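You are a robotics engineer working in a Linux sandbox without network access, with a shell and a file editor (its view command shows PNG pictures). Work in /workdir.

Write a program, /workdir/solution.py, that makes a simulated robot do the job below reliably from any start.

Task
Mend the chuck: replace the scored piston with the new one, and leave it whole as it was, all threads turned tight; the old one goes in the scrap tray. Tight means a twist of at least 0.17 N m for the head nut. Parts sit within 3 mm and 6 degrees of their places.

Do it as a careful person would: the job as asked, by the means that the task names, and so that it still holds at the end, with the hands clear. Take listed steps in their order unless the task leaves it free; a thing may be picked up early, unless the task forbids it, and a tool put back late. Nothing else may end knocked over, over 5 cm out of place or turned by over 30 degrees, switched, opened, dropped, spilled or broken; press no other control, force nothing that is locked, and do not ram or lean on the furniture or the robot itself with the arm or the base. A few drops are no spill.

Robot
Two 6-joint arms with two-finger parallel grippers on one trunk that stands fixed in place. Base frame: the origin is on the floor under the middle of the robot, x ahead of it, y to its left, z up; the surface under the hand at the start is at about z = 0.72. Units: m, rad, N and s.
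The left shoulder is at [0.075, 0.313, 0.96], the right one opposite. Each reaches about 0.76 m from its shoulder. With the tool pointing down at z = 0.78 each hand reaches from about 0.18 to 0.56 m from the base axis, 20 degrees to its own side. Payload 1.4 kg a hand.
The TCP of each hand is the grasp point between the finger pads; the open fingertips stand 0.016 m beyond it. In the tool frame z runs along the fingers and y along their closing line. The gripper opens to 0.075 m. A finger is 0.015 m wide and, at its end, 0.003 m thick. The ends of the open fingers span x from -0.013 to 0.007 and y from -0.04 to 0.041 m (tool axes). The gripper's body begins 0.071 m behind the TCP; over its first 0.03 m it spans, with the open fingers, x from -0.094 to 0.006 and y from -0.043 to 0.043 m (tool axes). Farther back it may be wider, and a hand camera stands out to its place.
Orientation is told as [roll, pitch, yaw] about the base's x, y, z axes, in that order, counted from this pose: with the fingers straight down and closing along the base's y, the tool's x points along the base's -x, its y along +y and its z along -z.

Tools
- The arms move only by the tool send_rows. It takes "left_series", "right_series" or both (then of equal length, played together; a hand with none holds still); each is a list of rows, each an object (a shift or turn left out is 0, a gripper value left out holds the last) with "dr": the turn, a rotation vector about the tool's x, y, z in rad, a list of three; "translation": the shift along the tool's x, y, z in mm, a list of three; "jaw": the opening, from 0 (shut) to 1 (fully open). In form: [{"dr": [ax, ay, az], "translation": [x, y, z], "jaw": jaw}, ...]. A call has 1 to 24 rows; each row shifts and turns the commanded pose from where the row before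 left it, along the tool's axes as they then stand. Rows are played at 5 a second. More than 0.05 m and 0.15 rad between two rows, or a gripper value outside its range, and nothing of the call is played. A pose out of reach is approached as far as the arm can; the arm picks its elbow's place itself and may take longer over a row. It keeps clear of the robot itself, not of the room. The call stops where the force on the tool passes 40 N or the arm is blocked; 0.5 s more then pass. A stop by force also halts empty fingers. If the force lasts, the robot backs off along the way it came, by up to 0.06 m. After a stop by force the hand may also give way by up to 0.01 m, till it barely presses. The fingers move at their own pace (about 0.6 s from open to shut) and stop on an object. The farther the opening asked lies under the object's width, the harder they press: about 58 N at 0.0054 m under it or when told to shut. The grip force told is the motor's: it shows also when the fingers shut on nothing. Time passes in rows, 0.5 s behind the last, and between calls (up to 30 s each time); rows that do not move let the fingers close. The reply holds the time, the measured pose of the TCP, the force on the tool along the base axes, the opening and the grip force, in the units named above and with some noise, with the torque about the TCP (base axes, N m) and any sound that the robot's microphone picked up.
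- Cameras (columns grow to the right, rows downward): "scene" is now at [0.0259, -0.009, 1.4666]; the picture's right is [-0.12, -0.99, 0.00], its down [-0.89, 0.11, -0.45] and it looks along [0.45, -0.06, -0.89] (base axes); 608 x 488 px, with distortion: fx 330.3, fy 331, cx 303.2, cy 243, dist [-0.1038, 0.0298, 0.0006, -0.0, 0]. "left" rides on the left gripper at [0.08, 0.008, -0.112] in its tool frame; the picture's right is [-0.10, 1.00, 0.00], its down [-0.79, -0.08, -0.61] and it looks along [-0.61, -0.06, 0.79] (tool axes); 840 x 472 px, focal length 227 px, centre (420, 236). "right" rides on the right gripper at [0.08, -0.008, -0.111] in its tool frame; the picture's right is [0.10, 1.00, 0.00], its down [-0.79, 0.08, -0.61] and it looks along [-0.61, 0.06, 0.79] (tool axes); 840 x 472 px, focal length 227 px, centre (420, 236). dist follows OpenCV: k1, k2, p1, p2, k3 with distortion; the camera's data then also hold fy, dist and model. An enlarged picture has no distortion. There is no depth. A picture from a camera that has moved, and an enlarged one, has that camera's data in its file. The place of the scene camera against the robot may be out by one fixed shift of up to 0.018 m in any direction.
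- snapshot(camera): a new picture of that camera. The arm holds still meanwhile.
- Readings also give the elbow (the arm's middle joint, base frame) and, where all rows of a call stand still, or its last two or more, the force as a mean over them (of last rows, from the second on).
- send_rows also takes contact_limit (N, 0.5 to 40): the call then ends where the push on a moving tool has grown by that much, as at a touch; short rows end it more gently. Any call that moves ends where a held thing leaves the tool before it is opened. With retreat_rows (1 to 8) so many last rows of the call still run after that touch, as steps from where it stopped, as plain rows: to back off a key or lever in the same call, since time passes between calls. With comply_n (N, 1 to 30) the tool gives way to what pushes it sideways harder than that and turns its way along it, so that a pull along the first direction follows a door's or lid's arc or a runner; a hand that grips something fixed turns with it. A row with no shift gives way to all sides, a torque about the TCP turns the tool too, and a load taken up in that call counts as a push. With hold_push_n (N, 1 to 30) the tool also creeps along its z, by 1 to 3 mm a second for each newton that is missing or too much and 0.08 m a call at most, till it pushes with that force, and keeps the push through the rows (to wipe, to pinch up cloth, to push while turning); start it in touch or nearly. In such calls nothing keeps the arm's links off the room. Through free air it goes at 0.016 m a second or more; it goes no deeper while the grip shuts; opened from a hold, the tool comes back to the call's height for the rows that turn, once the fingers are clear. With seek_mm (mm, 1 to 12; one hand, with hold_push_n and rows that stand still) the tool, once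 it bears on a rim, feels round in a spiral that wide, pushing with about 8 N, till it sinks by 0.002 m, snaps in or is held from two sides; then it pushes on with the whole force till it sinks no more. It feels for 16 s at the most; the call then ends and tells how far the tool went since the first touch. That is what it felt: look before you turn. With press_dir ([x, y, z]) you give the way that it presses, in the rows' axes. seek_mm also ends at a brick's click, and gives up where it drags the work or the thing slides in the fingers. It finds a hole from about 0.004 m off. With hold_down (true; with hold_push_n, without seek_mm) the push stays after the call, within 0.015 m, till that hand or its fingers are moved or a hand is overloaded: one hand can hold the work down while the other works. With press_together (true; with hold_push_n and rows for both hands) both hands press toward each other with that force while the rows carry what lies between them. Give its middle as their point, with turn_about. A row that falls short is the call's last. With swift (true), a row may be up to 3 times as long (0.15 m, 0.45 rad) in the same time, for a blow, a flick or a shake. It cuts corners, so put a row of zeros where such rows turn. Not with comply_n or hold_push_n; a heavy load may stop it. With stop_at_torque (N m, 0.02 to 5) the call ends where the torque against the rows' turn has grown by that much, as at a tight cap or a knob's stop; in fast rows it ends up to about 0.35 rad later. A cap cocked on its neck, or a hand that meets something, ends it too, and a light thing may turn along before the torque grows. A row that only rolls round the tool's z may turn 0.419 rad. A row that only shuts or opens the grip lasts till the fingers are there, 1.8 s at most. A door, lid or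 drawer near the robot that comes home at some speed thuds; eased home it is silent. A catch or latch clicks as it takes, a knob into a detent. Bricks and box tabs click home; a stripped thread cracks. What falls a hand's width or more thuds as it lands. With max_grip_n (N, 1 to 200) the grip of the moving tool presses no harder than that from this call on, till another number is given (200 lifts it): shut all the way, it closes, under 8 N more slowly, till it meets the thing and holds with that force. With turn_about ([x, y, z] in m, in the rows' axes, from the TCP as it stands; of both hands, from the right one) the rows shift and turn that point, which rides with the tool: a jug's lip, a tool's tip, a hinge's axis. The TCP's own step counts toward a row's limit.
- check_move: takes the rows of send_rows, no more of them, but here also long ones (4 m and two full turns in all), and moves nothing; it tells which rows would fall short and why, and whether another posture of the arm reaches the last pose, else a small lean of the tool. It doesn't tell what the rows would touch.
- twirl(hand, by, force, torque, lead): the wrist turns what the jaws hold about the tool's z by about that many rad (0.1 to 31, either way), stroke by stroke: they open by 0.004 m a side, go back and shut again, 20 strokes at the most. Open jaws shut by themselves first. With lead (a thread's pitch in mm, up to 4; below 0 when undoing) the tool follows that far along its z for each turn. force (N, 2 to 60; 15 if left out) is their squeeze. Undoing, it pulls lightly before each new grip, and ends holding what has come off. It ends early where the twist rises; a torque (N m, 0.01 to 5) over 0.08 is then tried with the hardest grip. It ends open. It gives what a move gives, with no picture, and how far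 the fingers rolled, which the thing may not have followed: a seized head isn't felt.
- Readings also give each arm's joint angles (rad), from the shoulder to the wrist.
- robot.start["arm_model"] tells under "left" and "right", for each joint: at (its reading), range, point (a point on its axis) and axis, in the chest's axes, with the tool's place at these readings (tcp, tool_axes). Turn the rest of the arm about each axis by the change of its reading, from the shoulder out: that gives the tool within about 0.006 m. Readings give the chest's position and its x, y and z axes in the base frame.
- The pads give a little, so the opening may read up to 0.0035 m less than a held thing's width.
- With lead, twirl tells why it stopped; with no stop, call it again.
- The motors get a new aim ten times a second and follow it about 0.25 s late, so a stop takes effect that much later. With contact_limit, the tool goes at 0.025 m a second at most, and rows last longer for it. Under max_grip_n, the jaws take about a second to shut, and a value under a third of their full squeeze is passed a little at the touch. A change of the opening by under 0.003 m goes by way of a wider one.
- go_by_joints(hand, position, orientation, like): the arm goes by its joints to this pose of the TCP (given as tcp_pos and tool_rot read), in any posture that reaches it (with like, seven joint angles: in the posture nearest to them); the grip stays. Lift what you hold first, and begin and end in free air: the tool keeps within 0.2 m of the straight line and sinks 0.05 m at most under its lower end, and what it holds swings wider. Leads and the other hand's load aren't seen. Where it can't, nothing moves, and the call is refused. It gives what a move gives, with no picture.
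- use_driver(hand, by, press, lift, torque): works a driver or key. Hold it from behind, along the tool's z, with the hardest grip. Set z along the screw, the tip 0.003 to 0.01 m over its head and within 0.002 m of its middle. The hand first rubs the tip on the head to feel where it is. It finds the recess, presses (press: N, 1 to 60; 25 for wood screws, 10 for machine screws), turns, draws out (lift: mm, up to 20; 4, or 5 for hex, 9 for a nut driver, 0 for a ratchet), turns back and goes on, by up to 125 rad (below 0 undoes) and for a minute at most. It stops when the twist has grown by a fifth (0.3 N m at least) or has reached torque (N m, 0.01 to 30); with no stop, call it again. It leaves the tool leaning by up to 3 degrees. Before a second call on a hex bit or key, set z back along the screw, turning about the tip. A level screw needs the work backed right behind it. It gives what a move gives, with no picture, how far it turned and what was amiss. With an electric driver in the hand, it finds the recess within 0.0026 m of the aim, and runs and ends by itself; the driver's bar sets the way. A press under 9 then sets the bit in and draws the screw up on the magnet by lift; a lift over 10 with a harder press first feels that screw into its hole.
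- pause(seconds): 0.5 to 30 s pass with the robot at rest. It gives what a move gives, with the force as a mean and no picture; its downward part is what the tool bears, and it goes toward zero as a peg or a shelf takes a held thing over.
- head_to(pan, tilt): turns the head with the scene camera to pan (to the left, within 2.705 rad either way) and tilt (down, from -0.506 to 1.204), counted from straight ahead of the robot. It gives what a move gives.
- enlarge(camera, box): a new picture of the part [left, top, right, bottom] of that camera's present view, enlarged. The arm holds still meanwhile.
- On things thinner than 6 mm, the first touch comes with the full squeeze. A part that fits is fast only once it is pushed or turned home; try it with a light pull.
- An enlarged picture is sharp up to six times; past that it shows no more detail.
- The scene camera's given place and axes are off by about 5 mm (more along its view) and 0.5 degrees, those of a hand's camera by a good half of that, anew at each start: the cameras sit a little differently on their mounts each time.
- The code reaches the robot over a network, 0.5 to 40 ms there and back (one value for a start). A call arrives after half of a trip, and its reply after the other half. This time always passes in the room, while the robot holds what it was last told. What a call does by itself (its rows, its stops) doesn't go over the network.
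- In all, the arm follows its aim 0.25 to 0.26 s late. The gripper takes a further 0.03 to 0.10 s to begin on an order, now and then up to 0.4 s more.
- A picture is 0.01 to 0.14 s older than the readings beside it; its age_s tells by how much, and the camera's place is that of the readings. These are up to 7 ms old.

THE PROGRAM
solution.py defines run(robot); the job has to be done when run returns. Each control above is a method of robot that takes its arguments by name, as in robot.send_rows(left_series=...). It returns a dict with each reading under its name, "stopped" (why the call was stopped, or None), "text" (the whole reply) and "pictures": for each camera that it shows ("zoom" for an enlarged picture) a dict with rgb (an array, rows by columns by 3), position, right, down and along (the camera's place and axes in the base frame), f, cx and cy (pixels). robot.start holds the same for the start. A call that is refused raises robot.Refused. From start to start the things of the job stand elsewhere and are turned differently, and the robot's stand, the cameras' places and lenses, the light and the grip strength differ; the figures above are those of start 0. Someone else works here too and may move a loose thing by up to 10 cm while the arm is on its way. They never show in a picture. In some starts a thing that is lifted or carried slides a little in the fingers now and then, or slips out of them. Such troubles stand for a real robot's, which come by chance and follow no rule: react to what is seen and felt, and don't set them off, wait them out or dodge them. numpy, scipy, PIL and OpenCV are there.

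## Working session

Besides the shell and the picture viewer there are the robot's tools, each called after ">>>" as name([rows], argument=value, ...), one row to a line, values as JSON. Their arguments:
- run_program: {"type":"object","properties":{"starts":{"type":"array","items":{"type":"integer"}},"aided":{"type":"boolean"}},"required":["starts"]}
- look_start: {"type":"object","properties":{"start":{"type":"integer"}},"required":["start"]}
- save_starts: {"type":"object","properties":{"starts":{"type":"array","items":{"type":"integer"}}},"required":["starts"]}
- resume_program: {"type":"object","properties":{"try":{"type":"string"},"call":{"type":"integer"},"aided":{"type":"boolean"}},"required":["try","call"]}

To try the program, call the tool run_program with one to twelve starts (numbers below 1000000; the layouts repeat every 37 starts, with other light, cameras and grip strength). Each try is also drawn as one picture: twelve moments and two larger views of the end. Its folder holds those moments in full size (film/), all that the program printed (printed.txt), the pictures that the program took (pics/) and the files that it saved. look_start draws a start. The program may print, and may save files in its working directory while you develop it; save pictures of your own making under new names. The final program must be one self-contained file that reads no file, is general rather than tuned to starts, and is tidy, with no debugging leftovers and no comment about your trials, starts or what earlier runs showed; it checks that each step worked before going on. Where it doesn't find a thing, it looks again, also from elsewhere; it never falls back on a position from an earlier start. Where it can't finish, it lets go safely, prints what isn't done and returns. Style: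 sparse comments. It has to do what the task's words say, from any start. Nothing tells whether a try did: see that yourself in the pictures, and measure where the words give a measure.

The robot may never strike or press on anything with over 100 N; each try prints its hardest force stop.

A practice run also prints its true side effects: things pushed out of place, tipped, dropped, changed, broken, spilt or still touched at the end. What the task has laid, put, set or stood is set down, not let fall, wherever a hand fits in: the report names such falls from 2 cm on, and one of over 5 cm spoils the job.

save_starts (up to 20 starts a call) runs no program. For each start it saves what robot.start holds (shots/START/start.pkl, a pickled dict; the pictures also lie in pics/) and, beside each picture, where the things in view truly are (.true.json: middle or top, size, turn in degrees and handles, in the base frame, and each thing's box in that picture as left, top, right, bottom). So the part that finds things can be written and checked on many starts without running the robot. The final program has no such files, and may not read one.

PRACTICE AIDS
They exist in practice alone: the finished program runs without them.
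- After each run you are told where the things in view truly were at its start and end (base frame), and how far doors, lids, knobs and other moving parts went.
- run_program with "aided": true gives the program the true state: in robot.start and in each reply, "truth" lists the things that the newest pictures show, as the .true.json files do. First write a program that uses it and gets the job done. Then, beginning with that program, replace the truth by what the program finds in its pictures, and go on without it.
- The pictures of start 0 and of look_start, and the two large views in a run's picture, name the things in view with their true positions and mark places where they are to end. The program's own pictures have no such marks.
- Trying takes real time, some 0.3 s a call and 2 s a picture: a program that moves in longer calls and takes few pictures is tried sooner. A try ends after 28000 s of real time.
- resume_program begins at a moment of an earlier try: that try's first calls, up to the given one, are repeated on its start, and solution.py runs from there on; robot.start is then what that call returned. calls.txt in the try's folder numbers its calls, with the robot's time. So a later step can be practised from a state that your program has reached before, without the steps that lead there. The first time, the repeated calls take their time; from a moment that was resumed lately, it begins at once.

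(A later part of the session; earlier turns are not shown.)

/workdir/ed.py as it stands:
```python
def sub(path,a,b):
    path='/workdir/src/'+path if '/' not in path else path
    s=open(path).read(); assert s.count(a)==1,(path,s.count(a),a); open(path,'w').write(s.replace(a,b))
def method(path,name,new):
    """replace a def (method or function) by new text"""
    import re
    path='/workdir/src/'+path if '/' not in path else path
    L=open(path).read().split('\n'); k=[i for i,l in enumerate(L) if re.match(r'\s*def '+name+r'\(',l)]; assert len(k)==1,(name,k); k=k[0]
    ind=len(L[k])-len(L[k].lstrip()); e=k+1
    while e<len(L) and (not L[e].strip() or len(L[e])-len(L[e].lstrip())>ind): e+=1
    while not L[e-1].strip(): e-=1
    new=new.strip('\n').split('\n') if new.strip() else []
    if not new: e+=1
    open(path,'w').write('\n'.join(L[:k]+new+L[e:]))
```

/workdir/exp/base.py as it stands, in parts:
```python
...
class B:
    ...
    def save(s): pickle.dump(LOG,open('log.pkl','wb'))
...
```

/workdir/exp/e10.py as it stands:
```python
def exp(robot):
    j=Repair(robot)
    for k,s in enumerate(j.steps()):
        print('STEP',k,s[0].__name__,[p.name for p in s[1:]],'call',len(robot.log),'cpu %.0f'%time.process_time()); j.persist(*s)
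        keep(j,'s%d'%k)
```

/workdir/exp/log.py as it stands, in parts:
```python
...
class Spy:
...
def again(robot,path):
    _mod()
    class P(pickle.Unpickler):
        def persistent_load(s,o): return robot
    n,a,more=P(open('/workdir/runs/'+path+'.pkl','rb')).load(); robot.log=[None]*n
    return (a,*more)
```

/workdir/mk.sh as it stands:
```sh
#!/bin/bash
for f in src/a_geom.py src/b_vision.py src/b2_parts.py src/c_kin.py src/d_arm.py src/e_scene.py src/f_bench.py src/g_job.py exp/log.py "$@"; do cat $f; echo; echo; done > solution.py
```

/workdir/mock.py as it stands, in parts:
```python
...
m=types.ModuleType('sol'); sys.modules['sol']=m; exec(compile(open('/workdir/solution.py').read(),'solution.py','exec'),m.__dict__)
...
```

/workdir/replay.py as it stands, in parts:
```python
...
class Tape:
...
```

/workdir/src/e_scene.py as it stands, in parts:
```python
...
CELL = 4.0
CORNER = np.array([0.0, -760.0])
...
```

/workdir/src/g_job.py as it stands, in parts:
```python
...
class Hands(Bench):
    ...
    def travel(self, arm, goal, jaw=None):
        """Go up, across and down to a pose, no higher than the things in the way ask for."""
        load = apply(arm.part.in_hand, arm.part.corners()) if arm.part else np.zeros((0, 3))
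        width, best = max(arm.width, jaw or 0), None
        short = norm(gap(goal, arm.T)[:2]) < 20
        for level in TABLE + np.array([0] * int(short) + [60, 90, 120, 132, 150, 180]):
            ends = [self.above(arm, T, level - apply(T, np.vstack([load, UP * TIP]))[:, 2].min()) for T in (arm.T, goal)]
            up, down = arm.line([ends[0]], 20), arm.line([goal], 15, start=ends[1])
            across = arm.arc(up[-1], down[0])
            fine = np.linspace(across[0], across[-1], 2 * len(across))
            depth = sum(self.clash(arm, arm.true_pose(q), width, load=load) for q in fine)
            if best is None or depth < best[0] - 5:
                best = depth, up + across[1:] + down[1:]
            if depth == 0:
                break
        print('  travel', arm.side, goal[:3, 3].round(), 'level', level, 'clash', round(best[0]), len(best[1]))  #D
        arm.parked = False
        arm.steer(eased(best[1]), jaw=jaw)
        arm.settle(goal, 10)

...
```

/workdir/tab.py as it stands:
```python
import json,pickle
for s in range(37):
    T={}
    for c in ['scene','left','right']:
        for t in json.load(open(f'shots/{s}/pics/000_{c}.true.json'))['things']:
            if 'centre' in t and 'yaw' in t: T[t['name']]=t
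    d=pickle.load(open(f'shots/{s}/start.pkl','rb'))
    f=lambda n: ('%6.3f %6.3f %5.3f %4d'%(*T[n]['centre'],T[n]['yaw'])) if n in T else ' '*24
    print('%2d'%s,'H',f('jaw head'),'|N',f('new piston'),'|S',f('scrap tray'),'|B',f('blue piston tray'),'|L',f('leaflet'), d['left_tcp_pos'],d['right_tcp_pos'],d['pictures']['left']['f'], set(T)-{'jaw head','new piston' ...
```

```bash
cd /workdir && echo "def bias(j,seat,attempt): return seat" >> exp/log.py && ./mk.sh exp/e10.py && for s in 23 8 19 16 5 12 3 4 20 33 11; do echo $s; done | xargs -P2 -I{} sh -c 'python3 mock.py 017_start{} > /tmp/mock{}.txt 2>&1'; grep -E "TROUBLE|BLOCKED|Error|DONE|clash [1-9]|unsettled|MOCK" /tmp/mock*.txt | cut -c1-160
```

```text
/tmp/mock11.txt:  travel right [ 484. -119.  911.] level 900.0 clash 809 20
/tmp/mock11.txt:  travel right [ 287. -201.  769.] level 840.0 clash 1 16
/tmp/mock11.txt:DONE 017_start11 726.9000000000151
/tmp/mock12.txt:  travel left [483. 131. 849.] level 900.0 clash 8 22
/tmp/mock12.txt:  travel left [383. 344. 769.] level 900.0 clash 8 23
/tmp/mock12.txt:  travel left [482.  84. 860.] level 840.0 clash 3 25
/tmp/mock12.txt:DONE 017_start12 597.6999999999989
/tmp/mock16.txt:  travel left [430. 392. 761.] level 840.0 clash 4 23
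/tmp/mock16.txt:  travel left [519.  15. 809.] level 870.0 clash 3 11
/tmp/mock16.txt:  travel left [416. 200. 759.] level 852.0 clash 1 21
/tmp/mock16.txt:DONE 017_start16 613.1000000000014
/tmp/mock19.txt:  travel right [ 506. -119.  850.] level 840.0 clash 3 14
/tmp/mock19.txt:  travel right [ 235. -490.  809.] level 810.0 clash 3 20
/tmp/mock19.txt:  travel right [ 475. -149.  860.] level 840.0 clash 1 15
/tmp/mock19.txt:DONE 017_start19 716.3000000000136
/tmp/mock20.txt:DONE 017_start20 577.8999999999958
/tmp/mock23.txt:  travel left [431.  42. 761.] level 840.0 clash 3 28
/tmp/mock23.txt:DONE 017_start23 853.2000000000328
/tmp/mock3.txt:  travel left [484. 282. 860.] level 840.0 clash 4 29
/tmp/mock3.txt:DONE 017_start3 610.900000000001
/tmp/mock33.txt:DONE 017_start33 634.0000000000035
/tmp/mock4.txt:  travel left [304. 136. 761.] level 852.0 clash 5 31
/tmp/mock4.txt:  travel left [350. 376. 759.] level 852.0 clash 3 14
/tmp/mock4.txt:DONE 017_start4 587.8999999999974
/tmp/mock5.txt:  travel left [536. 188. 865.] level 870.0 clash 4 26
/tmp/mock5.txt:  travel left [535. 231. 849.] level 840.0 clash 5 19
/tmp/mock5.txt:  travel left [444. 386. 798.] level 900.0 clash 4 10
/tmp/mock5.txt:  travel left [432. 216. 759.] level 852.0 clash 1 22
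/tmp/mock5.txt:DONE 017_start5 630.5000000000036
/tmp/mock8.txt:  travel left [544.  87. 866.] level 852.0 clash 3 17
/tmp/mock8.txt:  travel left [397. 344. 763.] level 840.0 clash 1 16
/tmp/mock8.txt:  travel left [397. 344. 770.] level 840.0 clash 2 20
/tmp/mock8.txt:  travel left [431.  41. 772.] level 852.0 clash 3 12
/tmp/mock8.txt:DONE 017_start8 840.2000000000337
/tmp/mock_016_start23.txt:  travel right [615. -98. 813.] level 840.0 clash 1 13
/tmp/mock_016_start23.txt:DONE 016_start23 1007.1000000000481
/tmp/mock_016_start3.txt:  travel left [429. -39. 814.] level 840.0 clash 2 15
/tmp/mock_016_start3.txt:  travel left [483. 282. 864.] level 840.0 clash 3 30
/tmp/mock_016_start3.txt:DONE 016_start3 816.7000000000304
```

```bash
cd /workdir && grep -B8 -A3 "clash 809" /tmp/mock11.txt | cut -c1-200; grep -E "clash [0-9]{2}" runs/017*/out.txt; head -30 runs/017_start11/out.txt | cut -c1-200
```

```text
  spot gasket [  69.08 -101.45    0.  ] 4.1
  spot jaw head [137.65  33.97   0.  ] 3.6
STEP 0 take_off ['head nut'] 0 1.158924162
  travel right [ 303. -550.  886.] level 900.0 clash 0 15
  travel right [ 484. -119.  911.] level 900.0 clash 809 20
  travel right [ 486. -118.  886.] level 720.0 clash 0 10
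  travel right [ 486. -118.  886.] level 720.0 clash 0 17
  travel right [ 481. -121.  877.] level 720.0 clash 0 11
runs/017_start11/out.txt:  travel right [ 483. -119.  912.] level 900.0 clash 530 20
runs/017_start23/out.txt:  travel left [577. 252. 760.] level 900.0 clash 11 25
STEP 0 look_round [] call 0 cpu 0
chuck? [ 468. -124.  720.] (0.7370124241333004, array([ 504.7 , -110.28,  724.81]), -134.71141018611337)
scrap tray [ 328. -308.  720.] (0.5292188602628526, array([ 327.28, -308.88,  722.69]), 46.05501509196763)
new piston [(0.23, 171, array([ 148., -511.,  720.])), (0.33, 99, array([ 312., -382.,  720.])), (0.34, 189, array([ 412., -710.,  720.])), (0.74, 85, array([ 275., -141.,  721.])), (0.38, 183, array(
STEP 1 take_off ['head nut'] call 18 cpu 13
  travel right [ 303. -550.  886.] level 780.0 clash 0 14
mount 0.765800210348552 [ 1.47  1.1  -0.3   0.05  0.05 -0.11]
  travel right [ 483. -119.  912.] level 900.0 clash 530 20
  fix 25 0.74 729 [-0.7   0.2   2.   -0.81 -0.48 -3.36]
  travel right [ 486. -119.  886.] level 720.0 clash 0 11
  fix 27 0.74 664 [ 0.62 -0.78 -0.38  0.11 -0.05  0.09]
  travel right [ 486. -118.  886.] level 720.0 clash 0 17
  fix 29 0.76 842 [ 0.71 -0.18  0.03  0.05 -0.09  0.15]
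  travel right [ 478. -122.  876.] level 720.0 clash 0 12
  fix 31 0.74 744 [ 0.52  0.29  0.55  0.11 -0.09  0.  ]
  travel right [ 431. -147.  877.] level 780.0 clash 0 12
  fix 33 0.67 689 [ 0.63 -1.87  0.26  0.02  0.23  0.02]
  travel right [ 480. -118.  897.] level 780.0 clash 0 15
  fix 35 0.75 964 [-0.08  0.12  0.38  0.01  0.1  -0.01]
SWEEP [ 22.   -47.04  90.96]
  travel right [532. -74. 866.] level 780.0 clash 0 11
  fix 37 0.74 883 [ 0.03 -0.38 -0.12 -0.06 -0.08  0.09]
  undone 0.00 rise 0.0
  undone 0.38 rise 0.2
  undone 0.77 rise 0.3
  undone 1.15 rise -0.1
  undone 1.53 rise 0.6
  undone 1.92 rise 0.2
  undone 2.30 rise -0.4
  undone 2.68 rise 0.3
```

```bash
cd /workdir && cat > t21.py <<'E'
from mock import *
t=Tape('017_start11'); spy=m.Spy(t); j=m.again(spy,'017_start11/s0')[0]
im=np.zeros(j.bare.shape+(3,),np.uint8); im[j.bare]=(200,200,200); im[...,0]=np.maximum(im[...,0],np.clip(j.blocked*3,0,255)); 
for p in [(303,-550),(484,-119),(75,-313)]:
    c=((np.array(p)-CORNER)/CELL).astype(int); cv2.circle(im,(int(c[1]),int(c[0])),3,(0,0,255),-1)
im=cv2.resize(im[::-1,::-1],None,fx=2,fy=2,interpolation=0); r=j.survey.shot.rgb; r=cv2.resize(r,(int(r.shape[1]*480/r.shape[0]),480))
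from PIL import Image; Image.fromarray(np.hstack([im,r])).save('/tmp/m.png')
E
python3 t21.py
```

```text
(no output)
```

View /tmp/m.png

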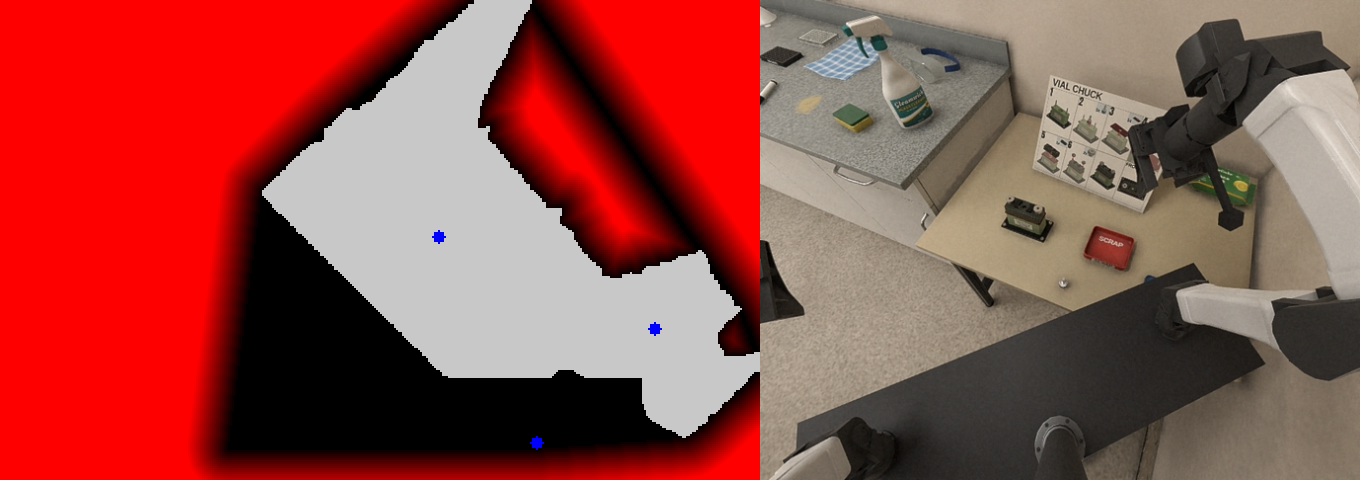

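```bash
cd /workdir && python3 - <<'E'
exec(open('ed.py').read())
sub('g_job.py','[60, 90, 120, 132, 150, 180])','[60, 90, 120, 132, 150, 180, 230, 280])')
E
./mk.sh exp/e10.py && for s in 11 12 ; do echo $s; done | xargs -P2 -I{} sh -c 'python3 mock.py 017_start{} > /tmp/mock{}.txt 2>&1'; grep -E "TROUBLE|BLOCKED|Error|DONE|clash [1-9]|unsettled|MOCK" /tmp/mock1[12].txt | cut -c1-160; python3 tab.py
```

```text
/tmp/mock11.txt:  travel right [ 484. -119.  911.] level 1000.0 clash 134 28
/tmp/mock11.txt:  travel right [ 287. -201.  769.] level 840.0 clash 1 16
/tmp/mock11.txt:DONE 017_start11 729.0000000000155
/tmp/mock12.txt:  travel left [482.  84. 860.] level 840.0 clash 3 25
/tmp/mock12.txt:DONE 017_start12 602.0999999999995
 0 H  0.435  0.178 0.808  -90 |N  0.276 -0.257 0.742  -57 |S  0.453 -0.068 0.732   18 |B  0.365 -0.272 0.725  -90 |L  0.661 -0.014 0.853  -91 [0.2408, 0.4889, 0.9887] [0.3159, -0.1107, 0.9897] 227.2 set()
 1 H  0.504 -0.111 0.808 -135 |N  0.372 -0.225 0.742  -68 |S  0.273 -0.297 0.732 -146 |B  0.136 -0.380 0.725 -135 |L  0.634 -0.396 0.853 -153 [0.2725, 0.0018, 0.991] [0.3216, -0.2789, 0.9898] 227.2 set()
 2 H  0.485  0.128 0.808  -90 |N  0.367 -0.205 0.742  -52 |S  0.468 -0.157 0.732   84 |B  0.415 -0.322 0.725  -90 |L                          [0.2566, 0.4713, 0.9892] [0.3073, -0.1292, 0.99] 227.2 set()
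 3 H  0.485  0.228 0.808  -90 |N  0.362 -0.280 0.746 -108 |S  0.430 -0.047 0.732  145 |B  0.394 -0.267 0.725 -118 |L                          [0.3118, 0.2428, 0.9903] [0.2695, -0.04, 0.9902] 227.2 set()
 4 H  0.385  0.228 0.808  -90 |N  0.322 -0.272 0.742   71 |S  0.415  0.064 0.732  -10 |B  0.361 -0.204 0.725  -67 |L                          [0.3055, 0.2492, 0.9897] [0.2709, -0.0269, 1.0125] 227.2 set()
 5 H  0.535  0.228 0.808  -90 |N  0.442 -0.113 0.742  -46 |S  0.608  0.025 0.732   93 |B  0.465 -0.222 0.725  -90 |L                          [0.2943, 0.2625, 0.9897] [0.2686, -0.0567, 0.9898] 227.2 set()
 6 H  0.485  0.228 0.808  -90 |N  0.361 -0.088 0.742  -23 |S  0.565 -0.222 0.732  -90 |B  0.415 -0.222 0.725  -90 |L                          [0.2321, 0.4973, 0.9885] [0.2656, -0.0603, 0.9901] 227.2 set()
 7 H  0.485  0.228 0.808  -90 |N  0.323 -0.137 0.742   65 |S  0.384  0.001 0.732   99 |B  0.415 -0.222 0.725  -90 |L                          [0.2092, 0.5075, 1.0194] [0.269, -0.0521, 0.9897] 227.2 set()
 8 H  0.535  0.128 0.808  -90 |N  0.446 -0.304 0.746   21 |S  0.571 -0.103 0.732  109 |B  0.443 -0.346 0.725  -99 |L                          [0.2603, 0.4659, 0.9893] [0.3004, -0.1481, 0.9899] 227.2 set()
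 9 H  0.485  0.128 0.808  -90 |N  0.527 -0.155 0.742  167 |S  0.493 -0.031 0.732  -71 |B  0.415 -0.322 0.725  -90 |L                          [0.3275, 0.2217, 0.9901] [0.3157, -0.114, 0.99] 227.2 set()
10 H  0.385  0.228 0.808  -90 |N  0.396 -0.102 0.742 -179 |S  0.389  0.020 0.732   43 |B  0.315 -0.222 0.725  -90 |L                          [0.2756, 0.2825, 1.0297] [0.2692, -0.0362, 0.9904] 227.2 set()
11 H  0.504 -0.111 0.808 -135 |N  0.275 -0.140 0.742 -166 |S  0.328 -0.310 0.732 -134 |B  0.136 -0.380 0.725 -135 |L  0.628 -0.413 0.853 -140 [0.2715, 0.0401, 0.9904] [0.307, -0.3077, 0.9899] 227.2 set()
12 H  0.485  0.128 0.808  -90 |N  0.600 -0.069 0.742  -28 |S  0.370 -0.085 0.732 -148 |B  0.415 -0.322 0.725  -90 |L                          [0.2939, 0.1605, 1.0182] [0.2655, -0.061, 0.9902] 227.2 set()
13 H  0.485  0.228 0.808  -90 |N  0.344 -0.250 0.746   96 |S  0.565 -0.222 0.732  -90 |B  0.391 -0.222 0.725 -115 |L                          [0.2439, 0.4834, 1.0188] [0.2628, -0.0781, 0.99] 227.2 set()
14 H  0.485  0.178 0.808  -90 |N  0.511 -0.270 0.742 -138 |S  0.450 -0.104 0.732  126 |B  0.415 -0.272 0.725  -90 |L                          [0.246, 0.4803, 0.9884] [0.262, -0.0803, 0.9901] 227.2 set()
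15 H  0.535  0.228 0.808  -90 |N  0.382 -0.035 0.742  164 |S  0.521 -0.065 0.732  164 |B  0.465 -0.222 0.725  -90 |L                          [0.3039, 0.2516, 1.0219] [0.2708, -0.0353, 0.9896] 227.2 set()
16 H  0.535  0.178 0.808  -90 |N  0.414 -0.133 0.742  109 |S  0.521  0.008 0.732   23 |B  0.465 -0.272 0.725  -90 |L                          [0.2292, 0.4964, 0.9888] [0.2675, -0.0419, 0.9903] 227.2 set()
17 H  0.485  0.128 0.808  -90 |N  0.433 -0.165 0.742  157 |S  0.534 -0.192 0.732   91 |B  0.415 -0.322 0.725  -90 |L                          [0.2881, 0.1691, 0.9902] [0.2524, -0.1023, 1.0303] 227.2 set()
18 H  0.485  0.228 0.808  -90 |N  0.443 -0.093 0.742  167 |S  0.565 -0.222 0.732  -90 |B  0.415 -0.222 0.725  -90 |L                          [0.3136, 0.2438, 0.9897] [0.2644, -0.0733, 0.9903] 227.2 set()
19 H  0.504 -0.111 0.808 -135 |N  0.354 -0.234 0.742  -80 |S  0.243 -0.486 0.732 -135 |B  0.136 -0.380 0.725 -135 |L  0.625 -0.470 0.853 -136 [0.3116, 0.3602, 0.9871] [0.2626, -0.2936, 1.0143] 227.2 set()
20 H  0.385  0.178 0.808  -90 |N  0.464 -0.170 0.742 -157 |S  0.335  0.033 0.732  -24 |B  0.315 -0.272 0.725  -90 |L  0.679 -0.014 0.853  -87 [0.33, 0.2184, 0.99] [0.2693, -0.042, 0.9904] 227.2 set()
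21 H  0.485  0.178 0.808  -90 |N  0.340  0.033 0.742  127 |S  0.494  0.013 0.732   44 |B  0.415 -0.272 0.725  -90 |L                          [0.3164, 0.2907, 0.9902] [0.2703, -0.0147, 0.9897] 227.2 set()
22 H  0.435  0.228 0.808  -90 |N  0.348 -0.226 0.746  155 |S  0.337 -0.046 0.732  -89 |B  0.380 -0.255 0.725  -72 |L                          [0.2198, 0.5027, 0.9906] [0.2721, -0.0202, 0.9903] 227.2 set()
23 H  0.535  0.078 0.808  -90 |N  0.507 -0.120 0.742  132 |S  0.619 -0.103 0.732  169 |B  0.465 -0.372 0.725  -90 |L                          [0.3069, 0.129, 0.9901] [0.3045, -0.1371, 0.9903] 227.2 set()
24 H  0.485  0.228 0.808  -90 |N  0.319 -0.157 0.742  -99 |S  0.425 -0.071 0.732   -8 |B  0.415 -0.222 0.725  -90 |L                          [0.3261, 0.2255, 0.99] [0.2693, -0.0382, 0.9894] 227.2 set()
25 H  0.485  0.128 0.808  -90 |N  0.506 -0.081 0.742  -16 |S                          |B  0.415 -0.322 0.725  -90 |L                          [0.2962, 0.1576, 1.0228] [0.2713, -0.0691, 1.0266] 227.2 set()
26 H  0.435  0.228 0.808  -90 |N  0.416 -0.182 0.746  159 |S  0.419  0.068 0.732  114 |B  0.400 -0.155 0.725  -73 |L                          [0.2918, 0.2672, 0.9895] [0.2731, -0.0169, 0.9899] 227.2 set()
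27 H  0.485  0.228 0.808  -90 |N  0.358  0.005 0.742 -120 |S  0.513 -0.023 0.732   33 |B  0.415 -0.222 0.725  -90 |L                          [0.2704, 0.2813, 1.0112] [0.2696, -0.037, 0.9899] 227.2 set()
28 H  0.485  0.228 0.808  -90 |N  0.360 -0.310 0.742 -119 |S  0.459 -0.018 0.732   -9 |B  0.415 -0.222 0.725  -90 |L                          [0.3099, 0.2463, 1.0323] [0.2669, -0.0535, 0.9899] 227.2 set()
29 H  0.385  0.178 0.808  -90 |N  0.369 -0.152 0.742  154 |S  0.422  0.017 0.732 -101 |B  0.315 -0.272 0.725  -90 |L  0.666  0.090 0.853  -77 [0.3271, 0.2207, 0.9899] [0.2677, -0.0519, 0.9902] 227.2 set()
30 H  0.385  0.178 0.808  -90 |N  0.468 -0.235 0.746 -115 |S  0.423 -0.085 0.732  -96 |B  0.440 -0.266 0.725  -75 |L  0.686  0.107 0.853  -94 [0.2984, 0.1502, 0.9903] [0.2653, -0.068, 0.9897] 227.2 set()
31 H  0.435  0.228 0.808  -90 |N  0.278  0.020 0.742  136 |S  0.515 -0.222 0.732  -90 |B  0.365 -0.222 0.725  -90 |L                          [0.3224, 0.2261, 0.9902] [0.2724, -0.0156, 0.9896] 227.2 set()
32 H  0.485  0.228 0.808  -90 |N  0.531 -0.163 0.742  -97 |S  0.541 -0.029 0.732  151 |B  0.415 -0.222 0.725  -90 |L                          [0.2243, 0.5025, 0.9887] [0.2686, -0.0441, 0.99] 227.2 set()
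33 H  0.435  0.178 0.808  -90 |N  0.559 -0.177 0.742   38 |S  0.391 -0.082 0.732  -91 |B  0.365 -0.272 0.725  -90 |L                          [0.2386, 0.4909, 1.0298] [0.26, -0.0851, 0.9898] 227.2 set()
34 H  0.485  0.228 0.808  -90 |N  0.583 -0.039 0.742   66 |S  0.565 -0.222 0.732  -90 |B  0.415 -0.222 0.725  -90 |L                          [0.3221, 0.2324, 0.9895] [0.2649, -0.0714, 0.9901] 227.2 set()
35 H  0.385  0.178 0.808  -90 |N  0.456  0.001 0.742   29 |S  0.465 -0.272 0.732  -90 |B  0.315 -0.272 0.725  -90 |L                          [0.3147, 0.2338, 0.9896] [0.2607, -0.0811, 0.9904] 227.2 set()
36 H  0.485  0.228 0.808  -90 |N  0.446  0.077 0.742  106 |S  0.565 -0.222 0.732  -90 |B  0.415 -0.222 0.725  -90 |L                          [0.3134, 0.2415, 0.9903] [0.2662, -0.0642, 0.9892] 227.2 set()
```

>>> run_program(starts=[23,8,16,12,1,6,25,29,30,34,13,35], aided=true)

```text
start 23: the program ran to its end; ended at 1387 s after 1086 calls; force stops 0; side effects: none; picture: runs/020_start23/film.png
truly, at the start (base frame, m): new piston middle [0.507, -0.12, 0.742], turned 132.0 degrees; head gasket middle [0.535, 0.078, 0.788], turned -90.0 degrees; jaw head middle [0.535, 0.078, 0.808], turned -90.0 degrees; head nut middle [0.535, 0.123, 0.826], turned -90.0 degrees; head nut middle [0.535, 0.033, 0.826], turned -90.0 degrees; scrap tray top [0.619, -0.103, 0.724], turned 169.0 degrees; blue piston tray middle [0.465, -0.372, 0.725], turned -90.0 degrees; scrap tray middle [0.619, -0.103, 0.732], turned 169.0 degrees
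truly, at the end (base frame, m): new piston middle [0.534, 0.077, 0.788], turned 149.0 degrees; head gasket middle [0.535, 0.078, 0.788], turned -90.0 degrees; jaw head middle [0.535, 0.077, 0.808], turned -90.0 degrees; head nut middle [0.535, 0.123, 0.826], turned -124.0 degrees; head nut middle [0.535, 0.033, 0.826], turned -20.0 degrees; scored piston middle [0.621, -0.101, 0.746], turned -128.0 degrees; scrap tray top [0.621, -0.102, 0.724], turned 169.0 degrees; spray bottle trigger middle [0.616, 0.512, 1.125], turned to -0.0 degrees (shut 0.0, open 20.0); blue piston tray middle [0.465, -0.372, 0.725], turned -90.0 degrees; spray bottle middle [0.65, 0.5, 1.035], turned -20.0 degrees
truly, parts that move: spray bottle trigger turns from 0 (shut) to 20 (open) degrees: -0 at the start, -0 to -0 on the way, -0 at the end; drawer slides from 0 (shut) to 475 (open) mm: 0 at the start, 0 to 0 on the way, 0 at the end
DONE

start 8: the program ran to its end; ended at 977 s after 709 calls; force stops 0; side effects: none; picture: runs/020_start8/film.png
truly, at the start (base frame, m): new piston middle [0.446, -0.304, 0.746], turned 21.0 degrees; head gasket middle [0.535, 0.128, 0.788], turned -90.0 degrees; jaw head middle [0.535, 0.128, 0.808], turned -90.0 degrees; head nut middle [0.535, 0.173, 0.826], turned -90.0 degrees; head nut middle [0.535, 0.083, 0.826], turned -90.0 degrees; scrap tray top [0.571, -0.103, 0.724], turned 109.0 degrees; blue piston tray middle [0.443, -0.346, 0.725], turned -99.0 degrees; scrap tray middle [0.571, -0.103, 0.732], turned 109.0 degrees; spray bottle trigger middle [0.616, 0.562, 1.125], turned to -0.0 degrees (shut 0.0, open 20.0); spray bottle middle [0.65, 0.55, 1.035], turned -20.0 degrees; sponge middle [0.57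, 0.72, 0.916]
truly, at the end (base frame, m): new piston middle [0.534, 0.128, 0.788], turned 77.0 degrees; head gasket middle [0.534, 0.128, 0.788], turned -90.0 degrees; jaw head middle [0.535, 0.128, 0.808], turned -90.0 degrees; head nut middle [0.535, 0.173, 0.826], turned -133.0 degrees; head nut middle [0.535, 0.083, 0.826], turned -117.0 degrees; scored piston middle [0.576, -0.1, 0.746], turned -132.0 degrees; scrap tray top [0.571, -0.103, 0.724], turned 109.0 degrees; blue piston tray middle [0.443, -0.346, 0.725], turned -99.0 degrees; spray bottle trigger middle [0.616, 0.562, 1.125], turned to -0.0 degrees (shut 0.0, open 20.0)
truly, parts that move: spray bottle trigger turns from 0 (shut) to 20 (open) degrees: -0 at the start, -0 to -0 on the way, -0 at the end; drawer slides from 0 (shut) to 475 (open) mm: 0 at the start, 0 to 0 on the way, 0 at the end
DONE

start 16: the program ran to its end; ended at 949 s after 754 calls; force stops 0; side effects: none; picture: runs/020_start16/film.png
truly, at the start (base frame, m): new piston middle [0.414, -0.133, 0.742], turned 109.0 degrees; head gasket middle [0.535, 0.178, 0.788], turned -90.0 degrees; jaw head middle [0.535, 0.178, 0.808], turned -90.0 degrees; head nut middle [0.535, 0.223, 0.826], turned -90.0 degrees; head nut middle [0.535, 0.133, 0.826], turned -90.0 degrees; scrap tray top [0.521, 0.008, 0.724], turned 23.0 degrees; scrap tray middle [0.521, 0.008, 0.732], turned 23.0 degrees; blue piston tray middle [0.465, -0.272, 0.725], turned -90.0 degrees; spray bottle trigger middle [0.616, 0.612, 1.125], turned to -0.0 degrees (shut 0.0, open 20.0); spray bottle middle [0.65, 0.6, 1.035], turned -20.0 degrees; sponge middle [0.57, 0.77, 0.916]
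truly, at the end (base frame, m): new piston middle [0.535, 0.177, 0.788], turned 146.0 degrees; head gasket middle [0.535, 0.177, 0.788], turned -90.0 degrees; jaw head middle [0.535, 0.178, 0.808], turned -90.0 degrees; head nut middle [0.535, 0.223, 0.826], turned -133.0 degrees; head nut middle [0.535, 0.133, 0.826], turned -6.0 degrees; scored piston middle [0.525, 0.004, 0.746], turned -108.0 degrees; scrap tray top [0.521, 0.008, 0.724], turned 23.0 degrees; blue piston tray middle [0.465, -0.272, 0.725], turned -90.0 degrees
truly, parts that move: spray bottle trigger turns from 0 (shut) to 20 (open) degrees: -0 at the start, -0 to -0 on the way, -0 at the end; drawer slides from 0 (shut) to 475 (open) mm: 0 at the start, 0 to 0 on the way, 0 at the end
DONE

start 12: the program ran to its end; ended at 816 s after 595 calls; force stops 0; side effects: none; picture: runs/020_start12/film.png
truly, at the start (base frame, m): new piston middle [0.6, -0.069, 0.742], turned -28.0 degrees; head gasket middle [0.485, 0.128, 0.788], turned -90.0 degrees; jaw head middle [0.485, 0.128, 0.808], turned -90.0 degrees; head nut middle [0.485, 0.173, 0.826], turned -90.0 degrees; head nut middle [0.485, 0.083, 0.826], turned -90.0 degrees; scrap tray top [0.37, -0.085, 0.724], turned -148.0 degrees; scrap tray middle [0.37, -0.085, 0.732], turned -148.0 degrees; blue piston tray middle [0.415, -0.322, 0.725], turned -90.0 degrees
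truly, at the end (base frame, m): new piston middle [0.485, 0.128, 0.788], turned -36.0 degrees; head gasket middle [0.485, 0.128, 0.788], turned -90.0 degrees; jaw head middle [0.484, 0.128, 0.808], turned -90.0 degrees; head nut middle [0.485, 0.173, 0.826], turned -15.0 degrees; head nut middle [0.485, 0.083, 0.826], turned -86.0 degrees; scored piston middle [0.371, -0.086, 0.746], turned -119.0 degrees; scrap tray top [0.37, -0.085, 0.724], turned -148.0 degrees; blue piston tray middle [0.415, -0.322, 0.725], turned -90.0 degrees; spray bottle trigger middle [0.566, 0.562, 1.125], turned to -0.0 degrees (shut 0.0, open 20.0); spray bottle middle [0.6, 0.55, 1.035], turned -20.0 degrees; scrap tray middle [0.37, -0.085, 0.732], turned -148.0 degrees
truly, parts that move: spray bottle trigger turns from 0 (shut) to 20 (open) degrees: -0 at the start, -0 to -0 on the way, -0 at the end; drawer slides from 0 (shut) to 475 (open) mm: 0 at the start, 0 to 0 on the way, 0 at the end
DONE

start 1: the program ran to its end; ended at 676 s after 669 calls; force stops 0; side effects: none; picture: runs/020_start1/film.png
truly, at the start (base frame, m): new piston middle [0.372, -0.225, 0.742], turned -68.0 degrees; head gasket middle [0.504, -0.111, 0.788], turned -135.0 degrees; jaw head middle [0.504, -0.111, 0.808], turned -135.0 degrees; head nut middle [0.536, -0.079, 0.826], turned -135.0 degrees; head nut middle [0.472, -0.143, 0.826], turned -135.0 degrees; scrap tray top [0.273, -0.297, 0.724], turned -146.0 degrees; scrap tray middle [0.273, -0.297, 0.732], turned -146.0 degrees; blue piston tray middle [0.136, -0.38, 0.725], turned -135.0 degrees; leaflet middle [0.634, -0.396, 0.853], turned -153.0 degrees
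truly, at the end (base frame, m): new piston middle [0.504, -0.111, 0.788], turned -58.0 degrees; head gasket middle [0.504, -0.111, 0.789], turned -135.0 degrees; guide bush middle [0.505, -0.111, 0.795], turned -155.0 degrees; jaw head middle [0.465, -0.23, 0.737], turned -180.0 degrees; head nut middle [0.388, -0.169, 0.729], turned 168.0 degrees; head nut middle [0.309, -0.169, 0.729], turned -95.0 degrees; scored piston middle [0.274, -0.296, 0.746], turned -98.0 degrees; scrap tray top [0.273, -0.297, 0.724], turned -146.0 degrees; scrap tray middle [0.273, -0.297, 0.732], turned -146.0 degrees; blue piston tray middle [0.136, -0.38, 0.725], turned -135.0 degrees
CRASH Trouble('the guide bush is not in sight')

start 6: the program ran to its end; ended at 819 s after 586 calls; force stops 0; side effects: none; picture: runs/020_start6/film.png
truly, at the start (base frame, m): new piston middle [0.361, -0.088, 0.742], turned -23.0 degrees; head gasket middle [0.485, 0.228, 0.788], turned -90.0 degrees; jaw head middle [0.485, 0.228, 0.808], turned -90.0 degrees; head nut middle [0.485, 0.273, 0.826], turned -90.0 degrees; head nut middle [0.485, 0.183, 0.826], turned -90.0 degrees; scrap tray top [0.565, -0.222, 0.724], turned -90.0 degrees; blue piston tray middle [0.415, -0.222, 0.725], turned -90.0 degrees; spray bottle trigger middle [0.566, 0.662, 1.125], turned to -0.0 degrees (shut 0.0, open 20.0); spray bottle middle [0.6, 0.65, 1.035], turned -20.0 degrees; scrap tray middle [0.565, -0.222, 0.732], turned -90.0 degrees; sponge middle [0.52, 0.82, 0.916]
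truly, at the end (base frame, m): new piston middle [0.486, 0.228, 0.788], turned 18.0 degrees; head gasket middle [0.486, 0.228, 0.788], turned -90.0 degrees; jaw head middle [0.485, 0.228, 0.808], turned -90.0 degrees; head nut middle [0.485, 0.273, 0.826], turned -12.0 degrees; head nut middle [0.485, 0.183, 0.826], turned -12.0 degrees; scored piston middle [0.57, -0.223, 0.746], turned -160.0 degrees; scrap tray top [0.566, -0.222, 0.724], turned -90.0 degrees; blue piston tray middle [0.415, -0.222, 0.725], turned -90.0 degrees
truly, parts that move: spray bottle trigger turns from 0 (shut) to 20 (open) degrees: -0 at the start, -0 to -0 on the way, -0 at the end
DONE

start 25: the program ran to its end; ended at 865 s after 618 calls; force stops 0; side effects: none; picture: runs/020_start25/film.png
truly, at the start (base frame, m): new piston middle [0.506, -0.081, 0.742], turned -16.0 degrees; head gasket middle [0.485, 0.128, 0.788], turned -90.0 degrees; jaw head middle [0.485, 0.128, 0.808], turned -90.0 degrees; head nut middle [0.485, 0.173, 0.826], turned -90.0 degrees; head nut middle [0.485, 0.083, 0.826], turned -90.0 degrees; scrap tray top [0.565, -0.322, 0.724], turned -90.0 degrees; blue piston tray middle [0.415, -0.322, 0.725], turned -90.0 degrees
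truly, at the end (base frame, m): new piston middle [0.485, 0.128, 0.788], turned 3.0 degrees; head gasket middle [0.485, 0.128, 0.788], turned -90.0 degrees; jaw head middle [0.485, 0.129, 0.808], turned -90.0 degrees; head nut middle [0.485, 0.173, 0.826], turned -14.0 degrees; head nut middle [0.485, 0.083, 0.826], turned -72.0 degrees; scored piston middle [0.57, -0.323, 0.746], turned -109.0 degrees; scrap tray top [0.565, -0.322, 0.724], turned -90.0 degrees; blue piston tray middle [0.415, -0.322, 0.725], turned -90.0 degrees; spray bottle middle [0.6, 0.55, 1.035], turned -20.0 degrees
DONE

start 29: the program ran to its end; ended at 773 s after 544 calls; force stops 0; side effects: none; picture: runs/020_start29/film.png
truly, at the start (base frame, m): new piston middle [0.369, -0.152, 0.742], turned 154.0 degrees; head gasket middle [0.385, 0.178, 0.788], turned -90.0 degrees; jaw head middle [0.385, 0.178, 0.808], turned -90.0 degrees; head nut middle [0.385, 0.223, 0.826], turned -90.0 degrees; head nut middle [0.385, 0.133, 0.826], turned -90.0 degrees; scrap tray top [0.422, 0.017, 0.724], turned -101.0 degrees; scrap tray middle [0.422, 0.017, 0.732], turned -101.0 degrees; blue piston tray middle [0.315, -0.272, 0.725], turned -90.0 degrees; leaflet middle [0.666, 0.09, 0.853], turned -77.0 degrees; spray bottle middle [0.5, 0.6, 1.035], turned -20.0 degrees
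truly, at the end (base frame, m): new piston middle [0.386, 0.178, 0.788], turned -171.0 degrees; head gasket middle [0.386, 0.178, 0.788], turned -90.0 degrees; jaw head middle [0.385, 0.179, 0.808], turned -90.0 degrees; head nut middle [0.385, 0.223, 0.826], turned 45.0 degrees; head nut middle [0.385, 0.133, 0.826], turned 47.0 degrees; scored piston middle [0.423, 0.018, 0.746], turned -108.0 degrees; scrap tray top [0.422, 0.017, 0.724], turned -101.0 degrees; blue piston tray middle [0.315, -0.272, 0.725], turned -90.0 degrees; spray bottle middle [0.5, 0.6, 1.035], turned -20.0 degrees
truly, parts that move: drawer slides from 0 (shut) to 475 (open) mm: 0 at the start, 0 to 0 on the way, 0 at the end
DONE

start 30: the program ran to its end; ended at 763 s after 542 calls; force stops 0; side effects: none; picture: runs/020_start30/film.png
truly, at the start (base frame, m): new piston middle [0.468, -0.235, 0.746], turned -115.0 degrees; head gasket middle [0.385, 0.178, 0.788], turned -90.0 degrees; jaw head middle [0.385, 0.178, 0.808], turned -90.0 degrees; head nut middle [0.385, 0.223, 0.826], turned -90.0 degrees; head nut middle [0.385, 0.133, 0.826], turned -90.0 degrees; scrap tray top [0.423, -0.085, 0.724], turned -96.0 degrees; scrap tray middle [0.423, -0.085, 0.732], turned -96.0 degrees; blue piston tray middle [0.44, -0.266, 0.725], turned -75.0 degrees; leaflet middle [0.686, 0.107, 0.853], turned -94.0 degrees
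truly, at the end (base frame, m): new piston middle [0.384, 0.178, 0.788], turned -82.0 degrees; head gasket middle [0.384, 0.179, 0.788], turned -90.0 degrees; jaw head middle [0.385, 0.179, 0.808], turned -90.0 degrees; head nut middle [0.385, 0.223, 0.826], turned -14.0 degrees; head nut middle [0.385, 0.133, 0.826], turned -13.0 degrees; scored piston middle [0.429, -0.084, 0.746], turned -116.0 degrees; scrap tray top [0.423, -0.085, 0.724], turned -96.0 degrees; spray bottle middle [0.5, 0.6, 1.035], turned -20.0 degrees; blue piston tray middle [0.44, -0.266, 0.725], turned -75.0 degrees
truly, parts that move: spray bottle trigger turns from 0 (shut) to 20 (open) degrees: -0 at the start, -0 to -0 on the way, -0 at the end; drawer slides from 0 (shut) to 475 (open) mm: 0 at the start, 0 to 0 on the way, 0 at the end
DONE

start 34: the program ran to its end; ended at 851 s after 592 calls; force stops 0; side effects: none; picture: runs/020_start34/film.png
truly, at the start (base frame, m): new piston middle [0.583, -0.039, 0.742], turned 66.0 degrees; head gasket middle [0.485, 0.228, 0.788], turned -90.0 degrees; jaw head middle [0.485, 0.228, 0.808], turned -90.0 degrees; head nut middle [0.485, 0.273, 0.826], turned -90.0 degrees; head nut middle [0.485, 0.183, 0.826], turned -90.0 degrees; scrap tray top [0.565, -0.222, 0.724], turned -90.0 degrees; blue piston tray middle [0.415, -0.222, 0.725], turned -90.0 degrees; scrap tray middle [0.565, -0.222, 0.732], turned -90.0 degrees
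truly, at the end (base frame, m): new piston middle [0.485, 0.228, 0.788], turned 82.0 degrees; head gasket middle [0.485, 0.228, 0.788], turned -90.0 degrees; jaw head middle [0.485, 0.228, 0.808], turned -90.0 degrees; head nut middle [0.485, 0.273, 0.826], turned -14.0 degrees; head nut middle [0.485, 0.183, 0.826], turned -12.0 degrees; scored piston middle [0.565, -0.221, 0.746], turned -160.0 degrees; scrap tray top [0.565, -0.222, 0.724], turned -90.0 degrees; blue piston tray middle [0.415, -0.222, 0.725], turned -90.0 degrees
DONE

start 13: the program ran to its end; ended at 855 s after 584 calls; force stops 0; side effects: none; picture: runs/020_start13/film.png
truly, at the start (base frame, m): new piston middle [0.344, -0.25, 0.746], turned 96.0 degrees; head gasket middle [0.485, 0.228, 0.788], turned -90.0 degrees; jaw head middle [0.485, 0.228, 0.808], turned -90.0 degrees; head nut middle [0.485, 0.273, 0.826], turned -90.0 degrees; head nut middle [0.485, 0.183, 0.826], turned -90.0 degrees; scrap tray top [0.565, -0.222, 0.724], turned -90.0 degrees; blue piston tray middle [0.391, -0.222, 0.725], turned -115.0 degrees; spray bottle trigger middle [0.566, 0.663, 1.125], turned to -0.0 degrees (shut 0.0, open 20.0); spray bottle middle [0.6, 0.65, 1.035], turned -20.0 degrees; scrap tray middle [0.565, -0.222, 0.732], turned -90.0 degrees; sponge middle [0.52, 0.82, 0.916]
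truly, at the end (base frame, m): new piston middle [0.485, 0.228, 0.788], turned 148.0 degrees; head gasket middle [0.485, 0.228, 0.788], turned -90.0 degrees; jaw head middle [0.484, 0.228, 0.808], turned -90.0 degrees; head nut middle [0.485, 0.273, 0.826], turned 47.0 degrees; head nut middle [0.485, 0.183, 0.826], turned 49.0 degrees; scored piston middle [0.566, -0.22, 0.746], turned -159.0 degrees; scrap tray top [0.565, -0.222, 0.724], turned -90.0 degrees; blue piston tray middle [0.391, -0.222, 0.725], turned -115.0 degrees
truly, parts that move: spray bottle trigger turns from 0 (shut) to 20 (open) degrees: -0 at the start, -0 to -0 on the way, -0 at the end
DONE

start 35: the program ran to its end; ended at 838 s after 591 calls; force stops 0; side effects: none; picture: runs/020_start35/film.png
truly, at the start (base frame, m): new piston middle [0.456, 0.001, 0.742], turned 29.0 degrees; head gasket middle [0.385, 0.178, 0.788], turned -90.0 degrees; jaw head middle [0.385, 0.178, 0.808], turned -90.0 degrees; head nut middle [0.385, 0.223, 0.826], turned -90.0 degrees; head nut middle [0.385, 0.133, 0.826], turned -90.0 degrees; scrap tray top [0.465, -0.272, 0.724], turned -90.0 degrees; blue piston tray middle [0.315, -0.272, 0.725], turned -90.0 degrees; scrap tray middle [0.465, -0.272, 0.732], turned -90.0 degrees; spray bottle middle [0.5, 0.6, 1.035], turned -20.0 degrees
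truly, at the end (base frame, m): new piston middle [0.385, 0.178, 0.788], turned 46.0 degrees; head gasket middle [0.384, 0.178, 0.788], turned -90.0 degrees; jaw head middle [0.385, 0.178, 0.808], turned -90.0 degrees; head nut middle [0.385, 0.223, 0.826], turned 43.0 degrees; head nut middle [0.385, 0.133, 0.826], turned -10.0 degrees; scored piston middle [0.469, -0.272, 0.746], turned -161.0 degrees; scrap tray top [0.465, -0.272, 0.724], turned -90.0 degrees; blue piston tray middle [0.315, -0.272, 0.725], turned -90.0 degrees; spray bottle middle [0.5, 0.6, 1.035], turned -20.0 degrees; scrap tray middle [0.465, -0.272, 0.732], turned -90.0 degrees
DONE
```

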